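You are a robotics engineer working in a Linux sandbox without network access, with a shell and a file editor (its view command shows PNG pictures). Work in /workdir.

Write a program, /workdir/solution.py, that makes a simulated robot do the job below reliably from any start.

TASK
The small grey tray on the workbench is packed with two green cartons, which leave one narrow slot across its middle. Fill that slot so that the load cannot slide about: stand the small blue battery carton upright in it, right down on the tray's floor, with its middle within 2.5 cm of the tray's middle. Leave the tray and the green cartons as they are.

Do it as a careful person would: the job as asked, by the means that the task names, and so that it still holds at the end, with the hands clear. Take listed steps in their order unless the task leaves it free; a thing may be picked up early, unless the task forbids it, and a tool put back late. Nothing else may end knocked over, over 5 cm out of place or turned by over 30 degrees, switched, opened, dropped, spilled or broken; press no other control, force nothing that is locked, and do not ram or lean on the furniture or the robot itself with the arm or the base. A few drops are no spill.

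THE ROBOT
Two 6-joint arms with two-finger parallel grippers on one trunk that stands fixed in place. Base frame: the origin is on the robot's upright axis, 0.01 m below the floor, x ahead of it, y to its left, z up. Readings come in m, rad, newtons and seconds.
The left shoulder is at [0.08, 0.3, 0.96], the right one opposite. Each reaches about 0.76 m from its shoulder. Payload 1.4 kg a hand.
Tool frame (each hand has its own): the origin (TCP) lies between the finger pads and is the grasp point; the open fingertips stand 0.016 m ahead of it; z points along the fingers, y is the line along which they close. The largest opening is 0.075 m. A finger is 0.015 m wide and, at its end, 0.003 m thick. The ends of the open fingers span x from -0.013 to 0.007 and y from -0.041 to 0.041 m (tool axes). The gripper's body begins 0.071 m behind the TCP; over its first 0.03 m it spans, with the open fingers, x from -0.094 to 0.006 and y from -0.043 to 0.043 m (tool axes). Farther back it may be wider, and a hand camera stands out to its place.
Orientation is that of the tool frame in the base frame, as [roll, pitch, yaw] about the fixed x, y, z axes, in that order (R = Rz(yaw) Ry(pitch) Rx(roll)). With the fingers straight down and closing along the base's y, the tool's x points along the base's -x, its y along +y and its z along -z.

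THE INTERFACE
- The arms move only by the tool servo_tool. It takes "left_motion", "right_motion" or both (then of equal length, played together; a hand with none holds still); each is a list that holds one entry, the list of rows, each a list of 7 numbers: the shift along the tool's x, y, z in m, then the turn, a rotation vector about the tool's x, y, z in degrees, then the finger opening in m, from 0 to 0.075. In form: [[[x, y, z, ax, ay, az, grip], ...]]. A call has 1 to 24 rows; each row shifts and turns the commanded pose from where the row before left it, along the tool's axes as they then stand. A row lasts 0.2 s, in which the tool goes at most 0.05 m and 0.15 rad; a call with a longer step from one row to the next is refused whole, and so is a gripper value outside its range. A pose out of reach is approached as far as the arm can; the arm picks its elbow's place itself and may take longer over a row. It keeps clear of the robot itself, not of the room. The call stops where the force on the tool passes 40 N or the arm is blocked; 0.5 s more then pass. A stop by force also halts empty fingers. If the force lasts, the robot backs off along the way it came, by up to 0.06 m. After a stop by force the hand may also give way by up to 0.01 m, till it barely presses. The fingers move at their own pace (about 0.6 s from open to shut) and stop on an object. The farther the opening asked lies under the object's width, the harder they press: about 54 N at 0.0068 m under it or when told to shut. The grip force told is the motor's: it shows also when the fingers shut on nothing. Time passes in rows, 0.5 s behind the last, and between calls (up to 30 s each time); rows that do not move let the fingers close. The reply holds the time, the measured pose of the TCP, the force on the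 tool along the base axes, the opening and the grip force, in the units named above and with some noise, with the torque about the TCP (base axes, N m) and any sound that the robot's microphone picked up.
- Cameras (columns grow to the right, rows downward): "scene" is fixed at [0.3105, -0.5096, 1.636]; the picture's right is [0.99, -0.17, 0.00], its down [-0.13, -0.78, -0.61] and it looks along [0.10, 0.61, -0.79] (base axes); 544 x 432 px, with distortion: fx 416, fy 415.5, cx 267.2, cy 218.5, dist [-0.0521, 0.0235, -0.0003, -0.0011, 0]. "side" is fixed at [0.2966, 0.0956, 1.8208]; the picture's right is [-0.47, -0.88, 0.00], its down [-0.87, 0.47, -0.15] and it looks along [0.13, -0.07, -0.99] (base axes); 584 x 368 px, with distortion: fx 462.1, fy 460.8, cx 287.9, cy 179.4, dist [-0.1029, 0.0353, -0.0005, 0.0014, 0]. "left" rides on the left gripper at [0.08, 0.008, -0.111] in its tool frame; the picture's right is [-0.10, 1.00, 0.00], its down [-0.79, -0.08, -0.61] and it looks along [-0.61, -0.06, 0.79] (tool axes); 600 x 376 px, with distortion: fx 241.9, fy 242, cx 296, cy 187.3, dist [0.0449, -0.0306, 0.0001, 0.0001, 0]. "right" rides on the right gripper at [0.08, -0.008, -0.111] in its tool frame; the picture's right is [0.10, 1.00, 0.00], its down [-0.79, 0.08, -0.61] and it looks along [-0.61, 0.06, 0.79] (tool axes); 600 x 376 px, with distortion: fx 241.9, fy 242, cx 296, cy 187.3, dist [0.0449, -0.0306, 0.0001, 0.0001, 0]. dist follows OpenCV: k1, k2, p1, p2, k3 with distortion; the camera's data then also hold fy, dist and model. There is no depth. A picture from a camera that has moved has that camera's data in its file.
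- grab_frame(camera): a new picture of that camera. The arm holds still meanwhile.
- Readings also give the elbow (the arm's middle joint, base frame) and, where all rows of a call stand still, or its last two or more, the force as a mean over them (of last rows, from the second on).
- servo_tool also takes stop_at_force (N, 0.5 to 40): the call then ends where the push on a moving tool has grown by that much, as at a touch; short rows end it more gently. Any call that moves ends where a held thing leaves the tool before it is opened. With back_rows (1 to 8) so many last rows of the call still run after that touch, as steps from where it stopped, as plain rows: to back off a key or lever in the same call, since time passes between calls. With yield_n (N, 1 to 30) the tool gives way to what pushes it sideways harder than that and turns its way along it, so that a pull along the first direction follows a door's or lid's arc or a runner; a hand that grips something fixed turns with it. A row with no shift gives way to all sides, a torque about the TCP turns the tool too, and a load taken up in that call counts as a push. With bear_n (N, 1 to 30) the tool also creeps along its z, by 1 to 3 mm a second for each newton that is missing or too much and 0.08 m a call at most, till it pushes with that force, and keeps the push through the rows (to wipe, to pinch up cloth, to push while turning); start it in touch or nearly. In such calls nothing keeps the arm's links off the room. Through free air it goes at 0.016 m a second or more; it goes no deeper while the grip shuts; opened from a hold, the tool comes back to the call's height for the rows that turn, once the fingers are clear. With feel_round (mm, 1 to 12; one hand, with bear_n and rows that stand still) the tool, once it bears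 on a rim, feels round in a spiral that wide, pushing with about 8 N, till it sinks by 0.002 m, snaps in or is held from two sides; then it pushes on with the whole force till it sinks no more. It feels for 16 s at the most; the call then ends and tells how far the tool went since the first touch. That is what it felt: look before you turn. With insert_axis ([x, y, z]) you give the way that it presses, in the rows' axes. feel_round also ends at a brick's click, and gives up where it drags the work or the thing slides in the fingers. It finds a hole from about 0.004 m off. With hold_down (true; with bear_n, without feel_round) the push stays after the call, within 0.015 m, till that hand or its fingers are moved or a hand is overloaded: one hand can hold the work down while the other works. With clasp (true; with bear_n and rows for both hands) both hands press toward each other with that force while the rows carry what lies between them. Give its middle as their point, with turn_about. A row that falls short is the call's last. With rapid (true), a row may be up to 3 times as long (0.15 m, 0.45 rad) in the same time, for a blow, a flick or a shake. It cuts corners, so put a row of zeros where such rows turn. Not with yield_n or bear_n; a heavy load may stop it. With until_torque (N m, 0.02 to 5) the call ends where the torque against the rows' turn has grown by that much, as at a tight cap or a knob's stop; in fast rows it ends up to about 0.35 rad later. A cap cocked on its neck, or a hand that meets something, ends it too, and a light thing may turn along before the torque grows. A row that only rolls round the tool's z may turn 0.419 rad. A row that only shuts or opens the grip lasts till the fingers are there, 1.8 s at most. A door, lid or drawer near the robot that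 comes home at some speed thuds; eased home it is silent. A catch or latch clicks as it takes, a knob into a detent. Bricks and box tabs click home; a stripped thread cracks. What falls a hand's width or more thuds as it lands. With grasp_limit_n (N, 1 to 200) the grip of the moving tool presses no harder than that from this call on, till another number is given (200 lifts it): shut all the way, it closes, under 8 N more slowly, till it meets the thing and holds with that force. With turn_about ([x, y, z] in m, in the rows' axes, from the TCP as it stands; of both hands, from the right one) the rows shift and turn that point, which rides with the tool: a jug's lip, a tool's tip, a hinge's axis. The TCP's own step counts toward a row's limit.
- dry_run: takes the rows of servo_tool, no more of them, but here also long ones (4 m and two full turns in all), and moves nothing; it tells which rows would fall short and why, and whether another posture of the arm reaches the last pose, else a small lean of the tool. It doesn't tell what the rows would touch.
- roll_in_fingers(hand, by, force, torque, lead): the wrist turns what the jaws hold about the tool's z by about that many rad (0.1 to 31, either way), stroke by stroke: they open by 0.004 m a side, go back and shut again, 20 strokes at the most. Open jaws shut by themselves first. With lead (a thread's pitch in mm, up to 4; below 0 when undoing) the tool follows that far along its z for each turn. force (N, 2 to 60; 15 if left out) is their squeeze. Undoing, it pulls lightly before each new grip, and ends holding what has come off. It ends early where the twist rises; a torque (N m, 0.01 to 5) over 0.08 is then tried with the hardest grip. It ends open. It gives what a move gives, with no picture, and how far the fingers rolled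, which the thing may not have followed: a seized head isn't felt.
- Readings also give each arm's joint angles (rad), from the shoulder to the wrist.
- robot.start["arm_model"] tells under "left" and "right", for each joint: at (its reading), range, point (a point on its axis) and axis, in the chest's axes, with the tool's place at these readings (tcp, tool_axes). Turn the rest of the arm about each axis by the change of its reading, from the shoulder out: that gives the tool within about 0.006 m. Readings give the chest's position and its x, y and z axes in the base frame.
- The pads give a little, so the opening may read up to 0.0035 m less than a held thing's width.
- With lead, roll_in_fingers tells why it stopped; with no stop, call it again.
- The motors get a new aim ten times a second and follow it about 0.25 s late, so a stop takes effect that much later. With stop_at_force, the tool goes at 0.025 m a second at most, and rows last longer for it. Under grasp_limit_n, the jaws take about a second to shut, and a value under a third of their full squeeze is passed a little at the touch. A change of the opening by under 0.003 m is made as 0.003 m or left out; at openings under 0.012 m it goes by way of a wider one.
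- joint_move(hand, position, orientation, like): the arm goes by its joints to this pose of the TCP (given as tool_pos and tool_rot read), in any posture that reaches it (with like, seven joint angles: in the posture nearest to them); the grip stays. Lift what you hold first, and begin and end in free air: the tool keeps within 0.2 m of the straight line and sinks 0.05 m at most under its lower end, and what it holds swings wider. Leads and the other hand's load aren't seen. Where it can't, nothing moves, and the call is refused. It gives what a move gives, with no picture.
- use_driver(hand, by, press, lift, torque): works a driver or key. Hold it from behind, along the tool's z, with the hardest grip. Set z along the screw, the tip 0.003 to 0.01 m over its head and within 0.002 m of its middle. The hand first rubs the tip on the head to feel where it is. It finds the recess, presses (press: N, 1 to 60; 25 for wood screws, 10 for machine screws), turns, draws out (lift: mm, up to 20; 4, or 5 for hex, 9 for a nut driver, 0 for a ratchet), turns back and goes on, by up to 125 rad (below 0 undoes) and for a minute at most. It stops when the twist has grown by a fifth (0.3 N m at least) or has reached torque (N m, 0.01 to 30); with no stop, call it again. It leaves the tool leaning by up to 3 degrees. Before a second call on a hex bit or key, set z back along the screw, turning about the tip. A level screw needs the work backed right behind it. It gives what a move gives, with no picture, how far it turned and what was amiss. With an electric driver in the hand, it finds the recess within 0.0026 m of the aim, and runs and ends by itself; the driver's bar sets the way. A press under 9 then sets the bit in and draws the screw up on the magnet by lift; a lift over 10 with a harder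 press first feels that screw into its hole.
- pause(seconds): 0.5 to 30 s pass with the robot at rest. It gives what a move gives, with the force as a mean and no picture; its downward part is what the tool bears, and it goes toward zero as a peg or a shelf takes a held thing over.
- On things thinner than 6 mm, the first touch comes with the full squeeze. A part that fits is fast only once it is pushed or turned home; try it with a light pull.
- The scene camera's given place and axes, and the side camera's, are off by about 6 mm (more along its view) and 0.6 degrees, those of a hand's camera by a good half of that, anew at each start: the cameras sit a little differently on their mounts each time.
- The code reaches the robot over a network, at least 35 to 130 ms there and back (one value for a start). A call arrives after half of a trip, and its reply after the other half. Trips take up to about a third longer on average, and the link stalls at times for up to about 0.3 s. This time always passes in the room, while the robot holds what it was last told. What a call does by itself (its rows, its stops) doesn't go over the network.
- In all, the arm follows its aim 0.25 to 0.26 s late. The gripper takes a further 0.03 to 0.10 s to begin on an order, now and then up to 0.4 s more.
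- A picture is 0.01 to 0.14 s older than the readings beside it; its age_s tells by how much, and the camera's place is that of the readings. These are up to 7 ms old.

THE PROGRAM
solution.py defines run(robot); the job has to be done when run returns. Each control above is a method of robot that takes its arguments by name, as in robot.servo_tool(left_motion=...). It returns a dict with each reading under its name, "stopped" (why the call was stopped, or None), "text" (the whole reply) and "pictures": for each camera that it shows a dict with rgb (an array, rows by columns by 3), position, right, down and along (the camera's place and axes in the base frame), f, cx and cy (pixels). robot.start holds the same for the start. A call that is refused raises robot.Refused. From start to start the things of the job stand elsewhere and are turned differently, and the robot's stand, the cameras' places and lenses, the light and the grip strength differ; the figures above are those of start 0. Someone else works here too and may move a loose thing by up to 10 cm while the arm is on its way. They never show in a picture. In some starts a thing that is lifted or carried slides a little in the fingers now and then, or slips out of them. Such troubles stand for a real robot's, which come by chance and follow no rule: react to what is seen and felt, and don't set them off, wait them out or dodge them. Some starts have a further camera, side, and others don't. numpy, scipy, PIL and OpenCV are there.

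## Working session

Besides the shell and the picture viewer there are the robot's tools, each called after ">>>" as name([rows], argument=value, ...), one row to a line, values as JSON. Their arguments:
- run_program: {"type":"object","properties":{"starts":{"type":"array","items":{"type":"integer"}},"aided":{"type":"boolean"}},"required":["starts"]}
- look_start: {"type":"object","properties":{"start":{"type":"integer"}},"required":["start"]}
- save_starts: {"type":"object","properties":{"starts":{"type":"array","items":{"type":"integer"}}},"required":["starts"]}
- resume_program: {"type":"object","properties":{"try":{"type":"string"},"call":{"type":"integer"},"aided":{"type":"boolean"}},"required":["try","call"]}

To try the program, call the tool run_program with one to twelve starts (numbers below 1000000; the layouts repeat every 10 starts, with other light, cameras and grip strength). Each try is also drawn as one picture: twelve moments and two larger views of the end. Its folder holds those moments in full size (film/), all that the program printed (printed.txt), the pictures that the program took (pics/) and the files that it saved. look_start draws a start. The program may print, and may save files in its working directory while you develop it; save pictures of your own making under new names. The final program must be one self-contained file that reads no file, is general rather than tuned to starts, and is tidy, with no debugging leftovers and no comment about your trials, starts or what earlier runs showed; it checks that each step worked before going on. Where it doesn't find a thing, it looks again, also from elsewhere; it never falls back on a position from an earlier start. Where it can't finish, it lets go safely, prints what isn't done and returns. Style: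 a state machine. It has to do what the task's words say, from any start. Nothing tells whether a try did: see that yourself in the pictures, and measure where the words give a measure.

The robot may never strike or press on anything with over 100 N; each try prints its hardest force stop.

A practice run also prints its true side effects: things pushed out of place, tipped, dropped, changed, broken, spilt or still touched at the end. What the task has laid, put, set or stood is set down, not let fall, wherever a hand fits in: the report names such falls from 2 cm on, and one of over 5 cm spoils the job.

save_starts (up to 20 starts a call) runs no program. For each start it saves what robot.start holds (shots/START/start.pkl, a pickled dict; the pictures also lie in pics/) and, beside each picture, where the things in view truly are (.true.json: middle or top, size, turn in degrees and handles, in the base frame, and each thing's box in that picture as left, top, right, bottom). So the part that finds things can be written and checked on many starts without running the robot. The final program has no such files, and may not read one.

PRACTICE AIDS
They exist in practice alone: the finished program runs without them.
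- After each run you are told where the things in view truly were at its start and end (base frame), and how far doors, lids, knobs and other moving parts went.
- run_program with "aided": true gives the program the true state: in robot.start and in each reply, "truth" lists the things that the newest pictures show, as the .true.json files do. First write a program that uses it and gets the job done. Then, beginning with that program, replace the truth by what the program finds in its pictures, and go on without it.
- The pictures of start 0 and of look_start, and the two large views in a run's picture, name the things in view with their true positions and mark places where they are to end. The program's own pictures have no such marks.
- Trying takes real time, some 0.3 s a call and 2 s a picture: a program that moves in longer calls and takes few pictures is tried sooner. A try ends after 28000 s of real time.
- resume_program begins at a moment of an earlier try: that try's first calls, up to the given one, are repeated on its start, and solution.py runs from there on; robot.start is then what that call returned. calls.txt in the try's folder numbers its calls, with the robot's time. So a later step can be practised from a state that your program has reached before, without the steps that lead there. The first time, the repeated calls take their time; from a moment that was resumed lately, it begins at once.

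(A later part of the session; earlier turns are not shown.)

```bash
cd /workdir/dev && cat parts/2_vision.py
```

```text
# ---------------------------------------------------------------- pictures

SEEN, BLUE, GREEN, WOOD, LIGHT = range(5)
BRIGHTER, BLUER, GREYER = range(3)

# A straight piece of a model's outline; `channel` rises across it in the direction `toward`.
Edge = namedtuple("Edge", "start end toward channel weight")
Sighting = namedtuple("Sighting", "model pose score")


class View:
    """An undistorted picture, its camera's pose, and what each pixel's colour speaks for."""

    def __init__(self, picture, pose=None):
        self.pose = self.stated_pose(picture) if pose is None else pose
        self.focal = np.array([picture["f"], picture.get("fy", picture["f"])])
        self.centre = np.array([picture["cx"], picture["cy"]])
        self.height, self.width = picture["rgb"].shape[:2]
        matrix = np.r_[np.c_[np.diag(self.focal), self.centre], [[0, 0, 1]]]
        lens = np.array(picture.get("dist", np.zeros(5)), float)
        table = cv2.initUndistortRectifyMap(matrix, lens, None, matrix, (self.width, self.height), cv2.CV_32F)
        rgb = cv2.remap(np.float32(picture["rgb"]), *table, cv2.INTER_LINEAR, borderMode=cv2.BORDER_REPLICATE)
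        self.seen = np.ones((self.height, self.width), np.uint8)

        red, green, blue = cv2.split(cv2.GaussianBlur(rgb, (0, 0), 0.6))
        redness, blueness = np.log((red + 10) / (green + 10)), np.log((blue + 10) / (green + 10))
        is_blue = ramp(blueness, 0.04, 0.18) * ramp(redness + 0.5 * blueness, -0.08, 0.04)
        is_green = ramp(-redness, 0.06, 0.15) * ramp(-blueness, 0.05, 0.15) * ramp(blueness - redness, -0.7, -0.5)
        warmth = (redness - blueness) * ramp(redness, -0.12, -0.05) * ramp(redness, 0.6, 0.45)
        columns, rows = np.meshgrid(np.arange(self.width), np.arange(self.height))
        rays = np.dstack([(np.dstack([columns, rows]) - self.centre) / self.focal, np.ones_like(rows)])
        bench_like = np.minimum(warmth, 0.15) * (rays @ self.pose[2, :3] < -0.2)
        bench = bench_like >= bench_like.max()
        bench_level = np.percentile(green[bench], 75) + 1
        bench_warmth = np.percentile(warmth[bench & (green + 1 >= 0.7 * bench_level)], 50)
        is_wood = ramp(warmth / max(bench_warmth, 0.2), 0.45, 0.68) * ramp(green / bench_level, 0.3, 0.5)
        is_light = (1 - is_wood) * ramp(green / bench_level, 0.45, 0.8)
        self.classes = np.dstack([np.ones_like(red), is_blue, is_green, is_wood, is_light])
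        self.channels = np.float32(np.dstack([green, 1.5 * blue - 0.5 * red - green, blue - red]) / bench_level)
        self.running_sums = None

    @staticmethod
    def stated_pose(picture):
        axes = np.column_stack([picture["right"], picture["down"], picture["along"]])
        return pose_of(picture["position"], turn(turn_vector(axes)))

    def pixels(self, pose, points):
        local = apply(inverse(self.pose) @ pose, points)
        return local[..., :2] / np.maximum(local[..., 2:], 0.01) * self.focal + self.centre

    def eye(self, pose):
        """The camera's place in the frame `pose`."""
        return (inverse(pose) @ self.pose)[:3, 3]

    def sample(self, image, pixels):
        """Interpolated values at a rows-by-columns table of pixels; zero outside the picture."""
        return cv2.remap(np.float32(image), np.float32(pixels), None, cv2.INTER_LINEAR)

    def without(self, pose, *shapes):
        """This view less what lies behind these convex shapes, each given by its corners."""
        view = copy(self)
        view.seen, view.running_sums = self.seen.copy(), None
        for corners in shapes:
            cv2.fillConvexPoly(view.seen, cv2.convexHull(np.int32(np.round(self.pixels(pose, corners)))), 0)
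        return view

    def cover(self, poses, box):
        """For each pose, the sums of the colour classes over the box's silhouette, and its area."""
        if self.running_sums is None:
            sums = np.cumsum(self.classes * self.seen[..., None], axis=1)
            self.running_sums = np.pad(sums, ((0, 0), (1, 0), (0, 0)))
        corners = np.float32(self.pixels(poses, box.corners))
        heights = np.clip(corners[..., 1], 0, self.height - 1)
        top, depth = heights.min(1), np.ptp(heights, axis=1)
        lines = int(np.clip(np.median(depth) / 3, 12, 40))
        rows = top[:, None] + depth[:, None] * np.float32(np.arange(lines) + 0.5) / lines
        a, b = corners[:, None, Box.EDGES[:, 0]], corners[:, None, Box.EDGES[:, 1]]
        share = (rows[..., None] - a[..., 1]) / (b[..., 1] - a[..., 1] + 1e-9)
        columns = np.where((share >= 0) & (share <= 1), a[..., 0] + share * (b[..., 0] - a[..., 0]), np.nan)
        ends = np.nan_to_num([np.fmin.reduce(columns, axis=2), np.fmax.reduce(columns, axis=2)])
        part, whole = np.modf(np.clip(ends + 0.5, 0, self.width - 0.01))
        row, column = np.round(rows).astype(int), whole.astype(int)
        before, after = self.running_sums[row, column], self.running_sums[row, column + 1]
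        left, right = before + part[..., None] * (after - before)
        return (right - left).mean(1) * depth[:, None], (ends[1] - ends[0]).mean(1) * np.ptp(corners[..., 1], axis=1)

    def past_tray(self, tray, place):
        """This view less those parts of the tray that stand between the camera and a place."""
        eye, place = self.eye(tray), apply(inverse(tray), place[None])[0]
        towards = np.sign(eye - place)
        between = [part.grown(0.001).corners for part in TRAY.parts
                   if np.all(((part.middle - place) * towards + part.size / 2)[:2] > 0) and place[2] < TRAY_SIZE[2] + 0.03]
        return self.without(tray, *between)


def shares(sums):
    return np.clip(sums / (np.maximum(sums[:, [SEEN]], 0) + 3), 0, 1)


class Carton:
    """The battery carton with one of its faces up; the origin is its middle.

    `body` is the carton's own frame: x along its length, y from its front to its back and z to its top.
    """
    colour, full_score = BLUE, 1.1
    # The white print in the carton's own frame, and how white it is: on front and top a band
    # and a name, on both ends a barcode.
    PRINT = [(Box([0.060, 0.002, 0.015], [0, -0.015, -0.003]), 0.9),
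             (Box([0.050, 0.002, 0.009], [0, -0.015, 0.014]), 0.5),
             (Box([0.060, 0.009, 0.002], [0, -0.0015, 0.0275]), 0.9),
             (Box([0.028, 0.005, 0.002], [0, 0.008, 0.0275]), 0.5),
             (Box([0.062, 0.018, 0.017], [0, 0, -0.013]), 0.7)]

    def __init__(self, axes):
        self.body = pose_of(axes=axes)
        self.box = Box(np.abs(axes) @ CARTON_SIZE)
        self.rest = self.box.size[2] / 2
        self.upright = axes[2, 2] > 0

    def print_match(self, view, pose):
        """How well the picture shows the white print where this model has it, from 0 to 1."""
        half, eye = self.box.size / 2, view.eye(pose)
        grid = np.array(list(product(np.linspace(-0.8, 0.8, 14), repeat=2)))
        misfit, total = 0.0, 1e-9
        for axis in np.flatnonzero(np.abs(eye) > half):
            points = np.insert(grid, axis, np.sign(eye[axis]), axis=1) * half
            pixels = view.pixels(pose, points)[None]
            in_sight = view.sample(view.seen, pixels)[0] > 0.99
            if in_sight.mean() > 0.3:
                light = np.log(view.sample(view.channels, pixels)[0, in_sight, BRIGHTER] + 0.03)
                white = ramp(light - np.percentile(light, 20), 0.1, 0.7)
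                own = apply(inverse(self.body), points[in_sight])
                printed = sum(level * (patch.distance(own) == 0) for patch, level in self.PRINT)
                area = cv2.contourArea(cv2.convexHull(np.float32(pixels)))
                misfit += area * np.sum((white - printed) ** 2)
                total += area * np.sum(white ** 2 + printed ** 2 + 0.03)
        return 1 - misfit / total

    def score(self, view, poses):
        body, area = view.cover(poses, self.box)
        ring = view.cover(poses, self.box.grown(0.007))[0] - body
        inside, outside = shares(body), shares(ring)
        blue_ends_here = ramp(inside[:, BLUE], 0, 0.6) * 0.4 + 0.6 * inside[:, BLUE] - 1.5 * outside[:, BLUE]
        in_sight = ramp(body[:, SEEN] / (area + 1), 0.1, 0.45)
        return (blue_ends_here + 0.5 * (outside - inside)[:, [WOOD, GREEN]].sum(1)) * in_sight

    def edges(self, eye):
        for start, end, seen, other, is_outline in self.box.edges(eye):
            if is_outline:
                yield Edge(start, end, -seen - other, BLUER, 1.0)
            elif seen[2] > 0:
                yield Edge(start, end, seen - other, BRIGHTER, 0.5)


class Tray:
    """The tray with its green cartons; the origin is the middle of its underside."""
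    colour, full_score, rest = GREEN, 1.6, 0.0
    box = Box(TRAY_SIZE, UP * TRAY_SIZE[2] / 2)
    tops = [Box(GREEN_SIZE * [1, 1, 0], [0, side * ((TRAY_SIZE[1] - GREEN_SIZE[1]) / 2 - WALL), GREEN_TOP])
            for side in (-1, 1)]
    walls = [Box(np.where(outward, WALL, TRAY_SIZE), (outward * (TRAY_SIZE - WALL) + UP * TRAY_SIZE) / 2)
             for outward in np.array([[-1, 0, 0], [1, 0, 0], [0, -1, 0], [0, 1, 0]])]
    parts = walls + [Box(GREEN_SIZE, top.middle - UP * GREEN_SIZE / 2) for top in tops]

    def score(self, view, poses):
        whole, area = view.cover(poses, self.box)
        ring = shares(view.cover(poses, self.box.grown(0.01))[0] - whole)
        one, two = (view.cover(poses, top)[0] for top in self.tops)
        both_green = np.minimum(shares(one)[:, GREEN], shares(two)[:, GREEN])
        tops_stand_out = shares(one + two)[:, LIGHT] - shares(whole - one - two)[:, LIGHT]
        on_wood = ring[:, WOOD] - shares(whole)[:, WOOD] - ring[:, GREEN]
        in_sight = ramp(whole[:, SEEN] / (area + 1), 0.05, 0.3)
        return (0.5 * ramp(both_green, 0, 0.45) + tops_stand_out + 0.5 * on_wood) * ramp(both_green, 0, 0.15) * in_sight

    def edges(self, eye):
        for start, end, seen, other, is_outline in self.box.edges(eye):
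            if is_outline:
                yield Edge(start, end, -seen - other, GREYER, 0.5)
        if eye[2] < TRAY_SIZE[2] + 0.01:
            return
        opening = np.outer([-1, 1], TRAY_SIZE / 2 - WALL) * [1, 1, 0] + UP * TRAY_SIZE[2]
        low, high = eye + (opening - eye) * (eye[2] - GREEN_TOP) / (eye[2] - TRAY_SIZE[2])
        for top in self.tops:
            for axis, side in product((0, 1), (-1, 1)):
                outward, along = side * np.eye(3)[axis], np.eye(3)[1 - axis]
                middle = top.middle + outward * top.size / 2
                if low[axis] - 0.0005 < middle[axis] < high[axis] + 0.0005:
                    start, end = (np.clip(middle + way * along * top.size / 2, low, high) for way in (-1, 1))
                    yield Edge(start, end, -outward, BRIGHTER, 1.0)


class OpenFingers:
    """The outline of the wide open fingers in the tool frame, as the hand camera sees it."""
    INNER = np.array([[-0.004, 0, 0.016], [-0.013, 0, 0.009], [-0.029, 0, -0.011], [-0.038, 0, -0.027]])
    OUTER = np.array([[0.006, 0.003, 0.015], [0.006, 0.0085, -0.014], [0.006, 0.017, -0.035], [0.006, 0.0235, -0.051]])

    def finger(self, side, opening):
        return [(line + [0, opening / 2, 0]) * [1, side, 1] for line in (self.INNER, self.OUTER)]

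    def edges(self, eye):
        for side in (-1, 1):
            for line, away in zip(self.finger(side, WIDE_OPEN), (-side, side)):
                for start, end in zip(line, line[1:]):
                    yield Edge(start, end, np.array([0, away, 0]), BRIGHTER, 1.0)


CARTONS = [Carton(np.round(axes)) for axes in Rotation.create_group("O").as_matrix()]
UPRIGHT, FLAT, ON_END = (Carton(np.round(turn(90 * DEG * np.array(axis)))) for axis in ([0, 0, 0], [1, 0, 0], [0, 1, 0]))
TRAY = Tray()
FINGERS = OpenFingers()


def edge_points(view, model, pose):
    """Points along the model's edges, each with its edge's direction, `toward`, channel and weight."""
    table = [np.zeros((0, 11))]
    for edge in model.edges(view.eye(pose)):
        ends = view.pixels(pose, np.array([edge.start, edge.end]))
        count = int(min(np.linalg.norm(ends[1] - ends[0]) / 3, 40))
        way = edge.end - edge.start
        points = edge.start + np.outer(np.arange(1, count + 1) / (count + 1), way)
        rest = np.r_[way / (np.linalg.norm(way) + 1e-9), edge.toward, edge.channel, edge.weight]
        table.append(np.c_[points, np.tile(rest, (count, 1))])
    table = np.vstack(table)
    return table[:, :3], table[:, 3:6], table[:, 6:9], table[:, 9].astype(int), table[:, 10]


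def fit_edges(view, model, pose, expected, slack, reaches=(6, 4, 3, 2)):
    """Draw the model's edges onto the picture's; gives the pose and the share of edges that match."""
    matching = 0.0
    for reach in reaches:
        points, ways, towards, channels, weights = edge_points(view, model, pose)
        if len(points) < 10:
            return pose, 0.0
        pixels = view.pixels(pose, points)
        along = view.pixels(pose, points + 1e-4 * ways) - pixels
        along /= np.linalg.norm(along, axis=1, keepdims=True) + 1e-12
        across = along[:, ::-1] * [1, -1]
        across *= np.sign((across * (view.pixels(pose, points + 1e-4 * towards) - pixels)).sum(1, keepdims=True))

        offsets = np.arange(-reach - 1, reach + 1.1, 0.5)
        probes = pixels[:, None] + offsets[:, None] * across[:, None]
        each = np.arange(len(points))
        profile = np.mean([view.sample(view.channels, probes + k * along[:, None])[each, :, channels] for k in (-1, 0, 1)], axis=0)
        slope = np.gradient(profile, 0.5, axis=1)
        peak = 1 + np.argmax((slope * np.exp(-0.5 * (offsets / reach) ** 2))[:, 1:-1], axis=1)
        before, at, after = (slope[each, peak + k] for k in (-1, 0, 1))
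        found = offsets[peak] + 0.5 * np.clip((after - before) / (2 * np.maximum(2 * at - before - after, 1e-6)), -1, 1)
        targets = pixels + found[:, None] * across
        in_sight = view.sample(view.seen, probes).min(1) > 0.99
        strength = ramp(at, 0.01, 0.05) * in_sight

        for _ in range(4):
            trials = nudged(pose, np.r_[np.zeros((1, 6)), np.eye(6) * 1e-5])
            misses = ((view.pixels(trials, points) - targets) * across).sum(2)
            strays = difference(expected, trials) / slack
            trust = np.sqrt(weights * strength) / (1 + (misses[0] / (0.6 * reach)) ** 2)
            errors = np.c_[misses * trust, strays]
            pose = nudged(pose, np.linalg.lstsq((errors[1:] - errors[0]).T / 1e-5, -errors[0], rcond=None)[0])
        matching = np.sum((np.abs(misses[0]) < 1.2) & (strength > 0.1)) / max(in_sight.sum(), 20)
    return pose, matching


def climb(view, model, seed, slack):
    """The pose within about `slack` of the seed that fits the picture's colours best."""
    random = np.random.default_rng(0)
    steps = np.zeros((1, 6))
    for scale in np.geomspace(1, 0.08, 9):
        steps = np.r_[steps, random.choice(steps, 120) + random.normal(size=(120, 6)) * scale]
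        scores = model.score(view, nudged(seed, steps * slack)) - 0.006 * (steps ** 2).sum(1)
        steps = steps[np.argsort(-scores)[:8]]
    return nudged(seed, steps.mean(0) * slack)


def settle(view, model, pose, expected, slack):
    """Fit the edges from `pose` on and rate the result by colours and edges, from 0 to about 1."""
    pose, matching = fit_edges(view, model, pose, expected, slack)
    colours = model.score(view, pose[None])[0] / model.full_score
    oddness = np.sum((difference(expected, pose) / slack) ** 2)
    return Sighting(model, pose, np.sqrt(max(colours, 0)) * matching - 0.004 * oddness)


def best_of(sightings):
    return max(sightings, key=lambda sighting: sighting.score)


def follow(view, model, expected, slack):
    """Find a thing again near where it is expected."""
    return best_of(settle(view, model, pose, expected, slack) for pose in (expected, climb(view, model, expected, slack)))


def by_print(view, sighting):
    """Tell from its print which way round a sighted carton is, and rate the sighting by that too."""
    alike = [model for model in CARTONS if np.allclose(model.box.size, sighting.model.box.size)]
    best = best_of(Sighting(model, sighting.pose, model.print_match(view, sighting.pose)) for model in alike)
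    return best._replace(score=sighting.score * (0.4 + 0.6 * ramp(best.score, 0.3, 0.75)))


def scan(view, model, low, high, slack, leans=np.zeros((1, 3))):
    """The likeliest sightings of a thing whose foot is between two corners, turned any way."""
    axes = [np.arange(a, b + 1e-6, step) for a, b, step in zip(low, high, (0.012, 0.012, 0.02))]
    places = np.array(list(product(*axes))) + UP * model.rest
    sums, area = view.cover(pose_of(places), model.box)
    around = view.cover(pose_of(places), model.box.grown(0.025))[0] - sums
    promise = (sums[:, model.colour] - shares(around)[:, model.colour] * sums[:, SEEN]) / (area + 3)
    places = places[np.argsort(-promise)[:max(150, len(places) // 25) // min(len(leans), 4)]]
    level = standing(places[:, None, None], np.arange(0, 180, 15) * DEG)
    seeds = (level @ pose_of(axes=turn(leans))[:, None]).reshape(-1, 4, 4)
    seeds = seeds[np.argsort(-model.score(view, seeds))]
    sightings = []
    while len(seeds) and len(sightings) < 5:
        seed = seeds[0]
        sightings.append(settle(view, model, climb(view, model, seed, slack), seed, 1.5 * slack))
        far = np.linalg.norm(seeds[:, :3, 3] - seed[:3, 3], axis=1) > 0.035
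        turned = np.abs((seeds[:, :3, :3] * seed[:3, :3]).sum(1)).min(1) < np.cos(25 * DEG)
        seeds = seeds[far | turned]
    return sightings


def carton_on_bench(view, low, high, slack):
    """The carton as it rests on any of its faces."""
    return best_of(by_print(view, seen) for shape in (UPRIGHT, FLAT, ON_END) for seen in scan(view, shape, low, high, slack))


def carton_askew(view, foot):
    """The carton as it may lie on the tray or lean against it, near a place at the bench's height."""
    ways = np.arange(0, 360, 45) * DEG
    leans = np.r_[np.zeros((1, 3)), 30 * DEG * np.c_[np.cos(ways), np.sin(ways), 0 * ways]]
    low, high = foot - [0.07, 0.07, 0], foot + [0.07, 0.07, TRAY_SIZE[2]]
    return best_of(by_print(view, seen) for shape in (UPRIGHT, FLAT, ON_END)
                   for seen in scan(view, shape, low, high, spread(0.009, 12), leans))
```

```bash
cd /workdir/dev && cat parts/3_arm.py; cat /tmp/t.py
```

```text
# ---------------------------------------------------------------- arms

class Dropped(Exception):
    """The carton is not between the fingers."""


class Stuck(Exception):
    """A step did not work out; the text says which."""


def leaning(tilt):
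    """The tool's pose when it closes along y and its fingers point `tilt` ahead of straight down."""
    return pose_of(axes=turn(np.multiply.outer(tilt, [0, -1, 0])) @ np.diag([-1.0, 1.0, -1.0]))


class Linkage:
    """An arm's chain of joints: a turntable, three hinges in one plane, and a wrist that swings and rolls."""

    def __init__(self, model, chest):
        self.turning = np.linalg.norm(model["axis"], axis=1) > 0.5
        self.angles, self.ranges, points, axes = (np.array(model[key])[self.turning] for key in ("at", "range", "point", "axis"))
        self.points, self.axes = apply(chest, points), axes @ chest[:3, :3].T
        self.base, self.shoulder, elbow, wrist, swing, roll = self.points
        hub = roll + self.axes[5] * (self.axes[5] @ (swing - roll))
        tool = chest @ pose_of(model["tcp"], np.transpose(model["tool_axes"]))
        self.hub = apply(inverse(tool), hub[None])
        self.upper, self.fore, self.drop = np.linalg.norm([elbow - self.shoulder, wrist - elbow, hub - wrist], axis=1)
        self.wrist_zero = self.angles[3:] - self.solve(tool)[1]

    def solve(self, tools):
        """For tool poses, how far the arm is from straight, and its three wrist angles."""
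        hub = apply(tools, self.hub)[..., 0, :]
        out = (hub - self.base) * [1, 1, 0]
        radius = np.linalg.norm(out, axis=-1)
        ahead, aside = (np.einsum("...i,...ij->j...", way / radius[..., None], tools[..., :3, :3]) for way in (out, np.cross(UP, out)))
        upward = np.moveaxis(tools[..., 2, :3], -1, 0)
        pitch = np.arctan2(ahead[2], -upward[2])
        swing_axis = ahead * np.cos(pitch) + upward * np.sin(pitch)
        reach = radius - np.linalg.norm((self.shoulder - self.base)[:2]) - self.drop * np.sin(pitch)
        rise = hub[..., 2] - self.shoulder[2] + self.drop * np.cos(pitch)
        span = np.hypot(reach, rise)
        bend = np.arccos(np.clip((span ** 2 + self.fore ** 2 - self.upper ** 2) / (2 * span * self.fore), -1, 1))
        wrist = [bend - np.arctan2(rise, reach) - pitch, np.arcsin(np.clip(aside[2], -1, 1)), np.arctan2(swing_axis[1], -swing_axis[0])]
        return self.upper + self.fore - span, np.stack(wrist, axis=-1)

    def ease(self, tools):
        """For each tool pose 1 where it is well within reach, falling to 0 at a limit of the arm."""
        slack, wrist = self.solve(tools)
        low, high = self.ranges[3:].T - self.wrist_zero
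        return np.clip(np.minimum(np.minimum(wrist - low, high - wrist).min(-1) / 0.35, slack / 0.032), 0, 1)

    def effects(self, angles, frame):
        """How a frame on the tool shifts and turns, along its own axes, as each joint turns."""
        link, rows = np.eye(4), []
        for point, axis, change in zip(self.points, self.axes, angles - self.angles):
            local = inverse(frame) @ link
            rows.append(np.r_[np.cross(apply(local, point[None])[0], local[:3, :3] @ axis), local[:3, :3] @ axis])
            link = link @ pose_of(point, turn(change * axis)) @ pose_of(-point)
        return np.array(rows)

    def path(self, start, goal, stride):
        """Poses along a straight line, the fingers leaning outward on the way as far as the reach needs."""
        ends = Rotation.from_matrix([(pose @ leaning(0))[:3, :3] for pose in (start, goal)]).as_euler("ZXY")
        shift, change = goal[:3, 3] - start[:3, 3], ends[1] - ends[0]
        count = int(max(np.linalg.norm(shift), 0.2 * np.linalg.norm(change)) / stride) + 1
        share = np.arange(1, count + 1)[:, None] / count
        places = start[:3, 3] + share * shift
        axes = Rotation.from_euler("ZXY", ends[0] + share * change).as_matrix() @ leaning(0)[:3, :3]
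        outward = np.cross(places - self.base, UP)
        outward *= np.sin(np.pi * share) / np.linalg.norm(outward, axis=1, keepdims=True)
        leans = np.linspace(0, 0.3, 7) * np.linalg.norm(change)
        paths = np.array([pose_of(places, turn(lean * outward) @ axes) for lean in leans])
        return paths[np.argmax(np.minimum(self.ease(paths), 0.4).mean(1) - 0.01 * leans)]


class Arm:
    """One arm with its gripper and hand camera.

    Friction keeps the tool off its aim, so each move shifts the aim by what the readings
    still lack, and is repeated until they agree with the goal.
    """
    PALM = Box([0.1, 0.13, 0.02], [-0.044, 0, -0.07])

    def __init__(self, robot, hand):
        self.robot, self.hand = robot, hand
        chest = pose_of(robot.start["chest position"], np.transpose(robot.start["chest axes"]))
        self.linkage = Linkage(robot.start["arm_model"][hand], chest)
        self.read(robot.start)
        self.aim = self.home = self.tool
        self.opening = WIDE_OPEN
        self.holding = False
        self.mount = None

    def read(self, reply):
        axes = Rotation.from_euler("xyz", reply[f"{self.hand}_tool_rot"]).as_matrix()
        self.tool = pose_of(reply[f"{self.hand}_tool_pos"], axes)
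        self.angles = np.array(reply[f"{self.hand}_joint angles"])[self.linkage.turning]
        self.width = reply[f"{self.hand}_width"]

    def servo(self, aims):
        """Lead the aim through these poses, one a row."""
        steps = difference(np.array([self.aim, *aims[:-1]]), aims) / spread(1, 1)
        rows = [[*step, self.opening] for step in steps.tolist()]
        reply = self.robot.servo_tool(**{f"{self.hand}_motion": [rows]}, grasp_limit_n=SQUEEZE)
        self.read(reply)
        fell_short = np.any(np.abs(difference(self.tool, aims[-1])) > spread(0.04, 10))
        self.aim = self.tool if reply["stopped"] or fell_short else aims[-1]
        if self.holding and self.width < CARTON_SIZE.min() / 2:
            self.holding = False
            raise Dropped
        if reply["stopped"]:
            raise Stuck(reply["stopped"])

    def step(self, goal, speed):
        """One move that carries the aim as far as the tool is from the goal."""
        path = self.linkage.path(self.tool, goal, 0.2 * speed)
        aims = pose_of(path[:, :3, 3] + self.aim[:3, 3] - self.tool[:3, 3], path[:, :3, :3] @ self.tool[:3, :3].T @ self.aim[:3, :3])
        for first in range(0, len(aims), 24):
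            self.servo(aims[first:first + 24])

    def move(self, goal, tolerance=spread(0.012, 4), part=np.eye(4), speed=0.1):
        """Bring `part`, a frame that rides with the tool, to the goal; tells whether it got there."""
        for _ in range(4):
            miss = difference(goal, self.tool @ part)
            if np.all(np.abs(miss) <= tolerance):
                break
            self.step(nudged(goal, miss * (np.abs(miss) < tolerance / 2)) @ inverse(part), speed)
        return np.all(np.abs(difference(goal, self.tool @ part)) <= tolerance + spread(0.008, 3))

    def trim(self, goal, tolerance, part):
        """One fine step of `part` toward the goal, made by the joints that need to turn least for it."""
        frame = self.tool @ part
        effects = self.linkage.effects(self.angles, frame)
        weighed = effects / tolerance
        turns = np.linalg.solve(weighed @ weighed.T + np.eye(6) / 0.03 ** 2, weighed @ (difference(frame, goal) / tolerance))
        self.step(nudged(frame, turns @ effects) @ inverse(part), 0.02)

    def rise(self, height):
        self.move(shifted(self.tool, UP * max(height, 0)), spread(0.008, 4), speed=0.06)

    def lower(self, down, distance):
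        """Sink, by about `distance`, until something bears the load, then ease off; tells whether it is borne."""
        start, shortfalls = self.tool[:3, 3], [0.0]
        for _ in range(12):
            before = self.tool[:3, 3]
            left = distance - (before - start) @ down
            stride = np.clip(0.6 * left, 0.007, 0.014)
            self.step(shifted(self.tool, down * stride), 0.025)
            shortfalls.append(stride - (self.tool[:3, 3] - before) @ down)
            note('lower', left * 1000, shortfalls[-1] * 1000)
            if sum(shortfalls[-2:]) > (0.009 if left < 0.012 else 0.014):
                self.step(shifted(self.tool, -down * sum(shortfalls[-2:])), 0.04)
                return True
            if left < -0.04:
                break
        return False

    def grip(self, opening):
        self.opening, self.holding = opening, False
        self.read(self.robot.servo_tool(**{f"{self.hand}_motion": [[[0, 0, 0, 0, 0, 0, opening]]]}, grasp_limit_n=SQUEEZE))

    def picture(self):
        return self.robot.grab_frame(camera=self.hand)["pictures"][self.hand]

    def find_mount(self):
        """Learn where the camera really sits on the hand from how it sees the open fingers."""
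        view = View(self.picture())
        tool, matching = fit_edges(view, FINGERS, self.tool, self.tool, spread(0.004, 0.3), (20, 12, 6, 3, 2))
        self.mount = inverse(tool if matching > 0.5 else self.tool) @ view.pose

    def look(self):
        """The hand camera's view, with the hand itself left out."""
        fingers = [np.vstack(FINGERS.finger(side, self.width)) for side in (-1, 1)]
        return View(self.picture(), self.tool @ self.mount).without(self.tool, self.PALM.corners, *fingers)

import sys;sys.path[:0]=['/tmp','/workdir/dev']
import p3,v1,pickle,time
from p3 import *
class R: pass
r=R();r.start=pickle.load(open('/workdir/shots/3/start.pkl','rb'));g=np.random.default_rng(0);N=3000
T=standing(g.uniform([.35,-.3,.88],[.65,.3,1.05],(N,3)),g.uniform(-2.3,2.3,N))@leaning(g.uniform(-.8,1.1,N))
for h in('left','right'):
    a=Arm(r,h);t=time.time();e=a.linkage.ease(T);t=time.time()-t;e2=v1.Arm(r,h).linkage.ease(T)
    print(t,(e>0).mean(),np.sort(np.abs(e-e2))[-8:],a.linkage.wrist_zero)
    b=v1.Arm(r,h);q=a.angles+.2;tool,(P,),(A,)=b.linkage.posture(q[None]);fr=tool[0]
    print(np.abs(np.c_[np.cross(A, fr[:3, 3] - P) @ fr[:3, :3], A @ fr[:3, :3]]-a.linkage.effects(q,fr)).max())
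```

```bash
cd /workdir/dev && cat parts/4_job.py
```

```text
# ---------------------------------------------------------------- planning

# `grasp` is the tool's pose in the carton's frame; `start` and `end` are poses of that frame.
Transfer = namedtuple("Transfer", "arm model grasp start end")

HALF_TURN = standing((0, 0, 0), np.pi)
SEAT = pose_of(UP * (WALL + UPRIGHT.rest))
FLOOR = pose_of(UP * WALL)
SOLE = Box(CARTON_SIZE * [1, 1, 0]).corners
SLOT_WIDTH, SLOT_DEPTH = TRAY_SIZE[1] - 2 * (WALL + GREEN_SIZE[1]), GREEN_SIZE[2]


def leaning(tilt):
    """The tool's axes when it closes along y and its fingers point `tilt` ahead of straight down."""
    return turn([0, -tilt, 0]) @ np.diag([-1.0, 1.0, -1.0])


def grasp_of(model, tilt, depth=0.021):
    """The tool across the carton's y, its tips `depth` under the carton's top."""
    axes = leaning(tilt)
    lowest = min((axes @ tip)[2] for tip in (FINGERS.INNER[0], FINGERS.OUTER[0]))
    return pose_of([-0.006 * np.sin(tilt), 0, model.rest - depth - lowest], axes)


def plan_direct(arms, carton, tray):
    tilts = np.arange(30, 61, 2)
    grasps = np.array([grasp_of(UPRIGHT, tilt * DEG) for tilt in tilts])
    best, best_value = None, 0.15
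    for arm, start, end in product(arms, (carton, carton @ HALF_TURN), (tray @ SEAT, tray @ SEAT @ HALF_TURN)):
        tools = np.array([shifted(pose, UP * height) @ grasps for pose in (start, end) for height in (0, 0.05)])
        ease = arm.linkage.ease(tools).min(0)
        values = ease * (1 - 0.15 * ramp(tilts, 30, 60) - 0.2 * ramp(tilts, 54, 60))
        if values.max() > best_value:
            best, best_value = Transfer(arm, UPRIGHT, grasps[values.argmax()], start, end), values.max()
            note('option', arm.hand, tilts[values.argmax()], values.max())
    return best


# ---------------------------------------------------------------- the job

class Job:
    """The state machine: each state is a method that returns the next one."""
    SURE = 0.62

    def __init__(self, robot):
        self.robot = robot
        self.arms = [Arm(robot, hand) for hand in ("left", "right")]
        self.cameras = [name for name in ("scene", "side") if name in robot.start["pictures"]]
        self.tray = self.carton = self.transfer = self.arm = self.held = None

    def run(self):
        state, visits = self.prepare, Counter()
        while state:
            visits[state.__name__] += 1
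            note('==', state.__name__)
            if visits[state.__name__] > 12:
                print("gave up")
                return
            try:
                state = state()
            except Dropped:
                note('DROPPED', self.arm.tool[:3, 3])
                self.arm.grip(WIDE_OPEN)
                self.arm.move(shifted(self.arm.tool, UP * 0.05))
                self.arm.look()
                state = self.survey
            except Stuck as trouble:
                print('stuck', trouble)
                return

    def park(self, arm):
        side = np.sign(arm.home[1, 3])
        goal = standing([0.32, 0.44 * side, arm.home[2, 3] + 0.11], 0.5 * side) @ pose_of(axes=leaning(15 * DEG))
        arm.move(goal, spread(0.03, 8), speed=0.17)

    def prepare(self):
        for arm in self.arms:
            arm.move(pose_of(arm.home[:3, 3] + UP * 0.1, leaning(8 * DEG)), spread(0.03, 8), speed=0.17)
            arm.find_mount()
        return self.survey

    def survey(self):
        for arm in self.arms:
            self.park(arm)
        views = [View(self.robot.grab_frame(camera=name)["pictures"][name]) for name in self.cameras]
        trays = [scan(view, TRAY, [0.3, -0.5, 0.80], [0.85, 0.5, 0.92], spread([0.01, 0.01, 0.015], [0.3, 0.3, 8])) for view in views]
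        tray = best_of(trays)
        bench = tray.pose[2, 3]
        cartons = [scan(view, UPRIGHT, [0.3, -0.5, bench], [0.85, 0.5, bench], spread([0.008, 0.008, 0.002], [0.3, 0.3, 10])) for view in views]
        carton = best_of(cartons)
        for s in trays + cartons:
            note('seen', s.score, s.pose[:3, 3] * 1000, yaw_of(s.pose) / DEG)
        if min(tray.score, carton.score) < 0.5:
            raise Stuck("not found")
        self.tray, self.carton = (standing(s.pose[:3, 3], yaw_of(s.pose)) for s in (tray, carton))
        return self.plan

    def plan(self):
        self.transfer = plan_direct(self.arms, self.carton, self.tray)
        if self.transfer is None:
            raise Stuck("out of reach")
        self.arm, self.carton, self.tray = self.transfer.arm, self.transfer.start, self.transfer.end @ inverse(SEAT)
        return self.approach

    def find(self, view, model, expected, slack):
        sighting = follow(view, model, expected, slack)
        note('follow', sighting.score, difference(expected, sighting.pose) / spread(.001, 1))
        if sighting.score < self.SURE:
            foot = expected[:3, 3] - UP * model.rest
            other = scan(view, model, foot - [0.12, 0.12, 0], foot + [0.12, 0.12, 0], spread(0.01, [3, 3, 8]))
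            note('scan', other.score, difference(expected, other.pose) / spread(.001, 1))
            sighting = best_of([sighting, other])
        if sighting.score < 0.45:
            return None
        return sighting.pose if sighting.pose[:3, 0] @ expected[:3, 0] > 0 else sighting.pose @ HALF_TURN

    def approach(self):
        arm, grasp = self.arm, self.transfer.grasp
        for offset, slack in (([-0.11, 0, 0.06], spread(0.012, 3)), ([-0.03, 0, 0.04], spread(0.006, 2))):
            arm.move(self.carton @ pose_of(offset) @ grasp, speed=0.15)
            seen = self.find(arm.look(), self.transfer.model, self.carton, slack)
            if seen is None:
                return self.survey
            moved = np.any(np.abs(difference(self.carton, seen)) > spread(0.035, 12))
            self.carton = seen
            if moved:
                return self.plan
        return self.grasp

    def grasp(self):
        arm, model, part = self.arm, self.transfer.model, inverse(self.transfer.grasp)
        tolerance = spread([0.005, 0.002, 0.0025], [1.5, 2.5, 2])
        for _ in range(4):
            arm.move(self.carton, 0.6 * tolerance, part, speed=0.05)
            seen = self.find(arm.look(), model, self.carton, spread(0.004, 1.5))
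            if seen is None or np.any(np.abs(difference(self.carton, seen)) > spread(0.015, 12)):
                arm.move(shifted(arm.tool, UP * 0.06))
                return self.survey
            self.carton = seen
            note('grasp miss', difference(seen, arm.tool @ part) / spread(.001, 1))
            if np.all(np.abs(difference(seen, arm.tool @ part)) < tolerance):
                break
        arm.grip(0)
        if abs(arm.width - model.box.size[1]) > 0.005:
            raise Dropped
        arm.holding = True
        self.held = nudged(part, difference(part, inverse(arm.tool) @ self.carton) * [1, 0, 1, 0, 1, 0])
        return self.lift

    def look_past_load(self):
        """A view without the held carton, after checking in it whether that has slid in the fingers."""
        arm, model = self.arm, self.transfer.model
        view, carried = arm.look(), arm.tool @ self.held
        over_tray = np.linalg.norm(difference(self.tray, carried)[:2]) < 0.025
        clear = view.without(self.tray, TRAY.near_wall.grown(0.001).corners) if over_tray else view
        same = settle(clear, model, carried, carried, spread(0.0001, 0.1))
        slid = follow(clear, model, carried, spread([0.003, 0.0002, 0.007], [0.1, 3, 0.1]))
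        change = difference(carried, slid.pose) / spread(.001, 1)
        if slid.score > max(1.2 * same.score + 0.08, 0.4) and (slid.pose[2, 3] < carried[2, 3] or slid.score > 0.7):
            self.held = inverse(arm.tool) @ slid.pose
            note('SLID', same.score, slid.score, change)
        else:
            note('held', same.score, slid.score, change)
        return view.without(arm.tool @ self.held, model.box.grown(0.001).corners)

    def sole(self):
        """The level frame, in the tool's, at the lowest point under the held carton's middle."""
        pitch = difference(inverse(self.transfer.grasp), self.held)[4]
        lean = turn([0, pitch - np.clip(pitch, -2 * DEG, 2 * DEG), 0])
        return self.held @ pose_of(axes=lean.T) @ pose_of(UP * (self.transfer.model.box.corners @ lean[2]).min())

    def lift(self):
        arm = self.arm
        arm.move(self.carton @ pose_of(UP * 0.068), spread([0.01, 0.01, 0.004], 4), self.held, speed=0.05)
        seen = follow(arm.look(), self.transfer.model, arm.tool @ self.held, spread([0.004, 0.0015, 0.006], [0.7, 2, 0.7]))
        note('in hand', seen.score, difference(arm.tool @ self.held, seen.pose) / spread(.001, 1))
        if seen.score > 0.4:
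            self.held = inverse(arm.tool) @ seen.pose
        return self.carry

    def carry(self):
        arm = self.arm
        arm.move(self.tray @ FLOOR @ pose_of([-0.05, 0, 0.068]), spread(0.006, 2), self.sole(), speed=0.08)
        seen = self.find(self.look_past_load(), TRAY, self.tray, spread(0.012, 3))
        if seen is None:
            raise Stuck("tray lost")
        self.tray = seen
        arm.move(self.tray @ FLOOR @ pose_of([0, 0, 0.056]), spread(0.005, 1.5), self.sole(), speed=0.05)
        return self.align

    def load_over_slot(self):
        """Look, and give the pose of the carton's foot as seen from its place on the tray's floor."""
        view = self.look_past_load()
        pose, matching = fit_edges(view, TRAY, self.tray, self.tray, spread(0.003, 1), (10, 6, 4, 3, 2))
        note('tray', matching, difference(self.tray, pose) / spread(.001, 1))
        if matching < 0.6:
            raise Stuck("tray lost")
        self.tray = pose
        return inverse(self.tray @ FLOOR) @ self.arm.tool @ self.sole()

    def align(self):
        tolerance = spread([0.006, 0.0005, 0.002], [1.2, 2.0, 0.6])
        for _ in range(14):
            foot = self.load_over_slot()
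            miss, corners = difference(np.eye(4), foot), apply(foot, SOLE)
            gap, room = corners[:, 2].min() - SLOT_DEPTH, SLOT_WIDTH / 2 - np.abs(corners[:, 1]).max()
            note('   ALIGN', miss / spread(.001, 1), 'gap', gap * 1000, 'room', room * 1000, 'lag', self.arm.lag() * 1000)
            if gap < -0.003 and miss[2] < SLOT_DEPTH - 0.002:
                return self.insert
            if room > 0.0007 and np.all(np.abs(miss[[0, 3, 4]]) < 2 * tolerance[[0, 3, 4]]):
                sink = max(0.7 * gap, 0.008)
            elif gap < 0.001:
                if room < 0:
                    break
                sink = 0.005
            else:
                sink = max(0.5 * (gap - 0.005), 0)
            keep = miss * (np.abs(miss) < tolerance / 2)
            keep[2] = miss[2] - sink
            self.arm.trim(nudged(self.tray @ FLOOR, keep), tolerance, self.sole())
        return self.back_off

    def back_off(self):
        self.arm.move(self.tray @ FLOOR @ pose_of([0, 0, 0.048]), spread(0.005, 2), self.sole(), speed=0.03)
        return self.align

    def insert(self):
        arm = self.arm
        stalled = 0
        height = difference(self.tray @ FLOOR, arm.tool @ self.sole())[2]
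        for _ in range(10):
            miss = difference(self.tray @ FLOOR, arm.tool @ self.sole())
            sink = np.clip(height + 0.002, 0.005, 0.012)
            arm.step(shifted(arm.tool, self.tray[:3, :3] @ [-0.5 * miss[0], -0.7 * miss[1], -sink]), speed=0.02)
            foot = self.load_over_slot()
            note('   INSERT', difference(np.eye(4), foot) / spread(.001, 1), 'lag', arm.lag() * 1000)
            stalled = stalled + 1 if height - foot[2, 3] < 0.3 * sink else 0
            height = foot[2, 3]
            if stalled >= (1 if height < 0.004 else 2):
                break
        return self.release if height < 0.012 else self.back_off

    def release(self):
        arm = self.arm
        arm.step(shifted(arm.tool, UP * max(arm.lag() - 0.002, 0)), speed=0.03)
        self.carton = arm.tool @ self.held
        arm.grip(0.055)
        arm.move(shifted(arm.tool, self.tray[:3, :3] @ [-0.01, 0, 0.05]), speed=0.05)
        arm.move(shifted(arm.tool, self.tray[:3, :3] @ [-0.03, 0, 0.02]), speed=0.05)
        return self.verify

    def verify(self):
        view = self.arm.look()
        tray = follow(view.without(self.carton, UPRIGHT.box.grown(0.003).corners), TRAY, self.tray, spread(0.005, 2))
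        carton = follow(view.without(tray.pose, TRAY.near_wall.corners), UPRIGHT, tray.pose @ SEAT, spread(0.005, 2))
        note('verify', carton.score, tray.score, difference(tray.pose @ SEAT, carton.pose) / spread(.001, 1))
        self.park(self.arm)


def run(robot):
    Job(robot).run()
```

```bash
cd /workdir/dev && sed -i 's/wrist = \[bend - np.arctan2(rise, reach) - pitch,/wrist = [np.arctan2(rise, reach) - bend - pitch,/' parts/3_arm.py && cat parts/[123]*.py > /tmp/p3.py && python3 /tmp/t.py; sed -n '/^class Linkage/,/^class Arm/p' v1.py; cat kin.py
```

```text
0.0008647441864013672 0.206 [0.02821507 0.02821684 0.02824797 0.0282657  0.02827466 0.02851652
 0.36835873 0.65345781] [ 1.33082454  1.57075261 -0.00984925]
9.671630053931235e-05
0.0007865428924560547 0.20966666666666667 [0.00305444 0.00320646 0.00329402 0.00329675 0.00329763 0.00374161
 0.00457305 0.11068096] [ 1.33059563e+00  1.58482162e+00 -6.93470733e-05]
0.00010961156443012321
class Linkage:
    """An arm's chain of joints, to tell beforehand what it can reach."""

    def __init__(self, model, chest):
        self.turning = np.linalg.norm(model["axis"], axis=1) > 0.5
        self.angles, self.ranges, self.points, self.axes = (
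            np.array(model[key])[self.turning] for key in ("at", "range", "point", "axis"))
        self.tool = pose_of(model["tcp"], np.transpose(model["tool_axes"]))
        self.chest = chest

    def posture(self, angles):
        """The tool's pose and the joints' points and axes, for each row of angles."""
        link, points, axes = np.tile(self.chest, (len(angles), 1, 1)), [], []
        for point, axis, change in zip(self.points, self.axes, (angles - self.angles).T):
            points.append(apply(link, point[None])[:, 0])
            axes.append(link[:, :3, :3] @ axis)
            rotation = turn(np.outer(change, axis))
            link = link @ pose_of(point - rotation @ point, rotation)
        return link @ self.tool, np.stack(points, axis=1), np.stack(axes, axis=1)

    def ease(self, tools):
        """For each tool pose 1 where it is well within reach, falling to 0 at a limit of the arm."""
        goals = tools.reshape(-1, 4, 4)
        angles = np.tile(self.angles, (len(goals), 1))
        low, high = self.ranges.T
        for _ in range(16):
            reached, points, axes = self.posture(angles)
            twist = turn_vector(goals[:, :3, :3] @ np.swapaxes(reached[:, :3, :3], 1, 2))
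            miss = np.c_[goals[:, :3, 3] - reached[:, :3, 3], 0.2 * twist]
            effects = np.concatenate([np.cross(axes, reached[:, None, :3, 3] - points), 0.2 * axes], axis=2)
            damped = effects @ np.swapaxes(effects, 1, 2) + 1e-4 * np.eye(6)
            step = np.linalg.solve(damped, effects @ miss[..., None])[..., 0]
            angles = np.clip(angles + step / np.maximum(1, np.abs(step).max(1, keepdims=True) / 0.4), low, high)
        shoulder, elbow, wrist = (points[:, joint] for joint in (1, 2, 3))
        upper, fore, both = np.linalg.norm([elbow - shoulder, wrist - elbow, wrist - shoulder], axis=2)
        room = np.minimum(np.minimum(angles - low, high - angles).min(1) / 0.35, (upper + fore - both) / 0.032)
        return (np.clip(room, 0, 1) * (np.linalg.norm(miss, axis=1) < 0.001)).reshape(tools.shape[:-2])


class Arm:
import numpy as np, pickle, json, glob
from scipy.spatial.transform import Rotation as Rot
def rodr(v):
    import cv2
    return cv2.Rodrigues(np.asarray(v,float))[0]
def Rz(a): return rodr([0,0,a])
def Ry(a): return rodr([0,a,0])
DOWN=np.diag([-1.,1,-1])
class Arm:
    def __init__(s,start,hand):
        m=start['arm_model'][hand]
        s.idx=[i for i,a in enumerate(m['axis']) if np.linalg.norm(a)>.5]
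        c=np.array(start['chest position'])
        s.q0=np.array(m['at'])[s.idx]; s.lim=np.array(m['range'])[s.idx]
        s.pt=np.array(m['point'])[s.idx]+c; s.ax=np.array(m['axis'])[s.idx]; s.ax/=np.linalg.norm(s.ax,axis=1)[:,None]
        s.tcp=np.array(m['tcp'])+c; s.R0=np.array(m['tool_axes']).T
        s.R0=Rot.from_matrix(s.R0).as_matrix()
    def fk(s,q):
        R=np.eye(3);t=np.zeros(3);P=[];A=[]
        for p,a,d in zip(s.pt,s.ax,q-s.q0):
            P.append(R@p+t);A.append(R@a)
            r=rodr(a*d); t=t+R@(p-r@p); R=R@r
        return R@s.tcp+t,R@s.R0,np.array(P),np.array(A)
    def ik(s,p,R,q=None):
        import cv2
        q=(s.q0 if q is None else q).copy()
        for i in range(60):
            pp,RR,P,A=s.fk(q)
            e=np.r_[p-pp,.2*cv2.Rodrigues(R@RR.T)[0].ravel()]
            if np.linalg.norm(e)<2e-4: return q
            J=np.vstack([np.cross(A,pp-P).T,.2*A.T])
            dq=np.linalg.solve(J.T@J+1e-4*np.eye(6),J.T@e)
            dq*=min(1,.4/np.abs(dq).max())
            q=np.clip(q+dq,s.lim[:,0],s.lim[:,1])
        return None
def truth(s):
    T={}
    for f in glob.glob(f'/workdir/shots/{s}/pics/*.true.json'):
        for t in json.load(open(f))['things']:
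            if 'centre' in t: T[t['name']]=t
    return T
if __name__=='__main__':
    for s in range(10):
        d=pickle.load(open(f'/workdir/shots/{s}/start.pkl','rb'));T=truth(s)
        b=T['battery carton'];t=T['used ball tray']
        print('==',s)
        for h in('left','right'):
            a=Arm(d,h)
            if s==0: print(a.R0, Rot.from_euler('xyz',d[h+'_tool_rot']).as_matrix())
            def line(c,yaw,zs):
                o=''
                for tilt in range(-40,55,5):
                    R=Rz(np.radians(yaw))@Ry(-np.radians(tilt))@DOWN
                    m=9
                    for z in zs:
                        q=a.ik(np.array([c[0],c[1],b['foot_top_z'][0]+z]),R)
                        if q is None: m=-1;break
                        P=a.fk(q)[2]
                        m=min(m,np.minimum(q-a.lim[:,0],a.lim[:,1]-q).min()*10,(0.5163-np.linalg.norm(P[3]-P[1]))*200)
                    o+=' .' if m<0 else ' %d'%m
                    if tilt in(-5,0): o+='|'
                return o
            print(h[0],'pick ',line(b['centre'],b['yaw'],[.05,.11]))
            for k in(90,-90): print(h[0],'place',line(t['centre'],t['yaw']+k,[.05,.11]),(t['yaw']+k+180)%360-180)
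```

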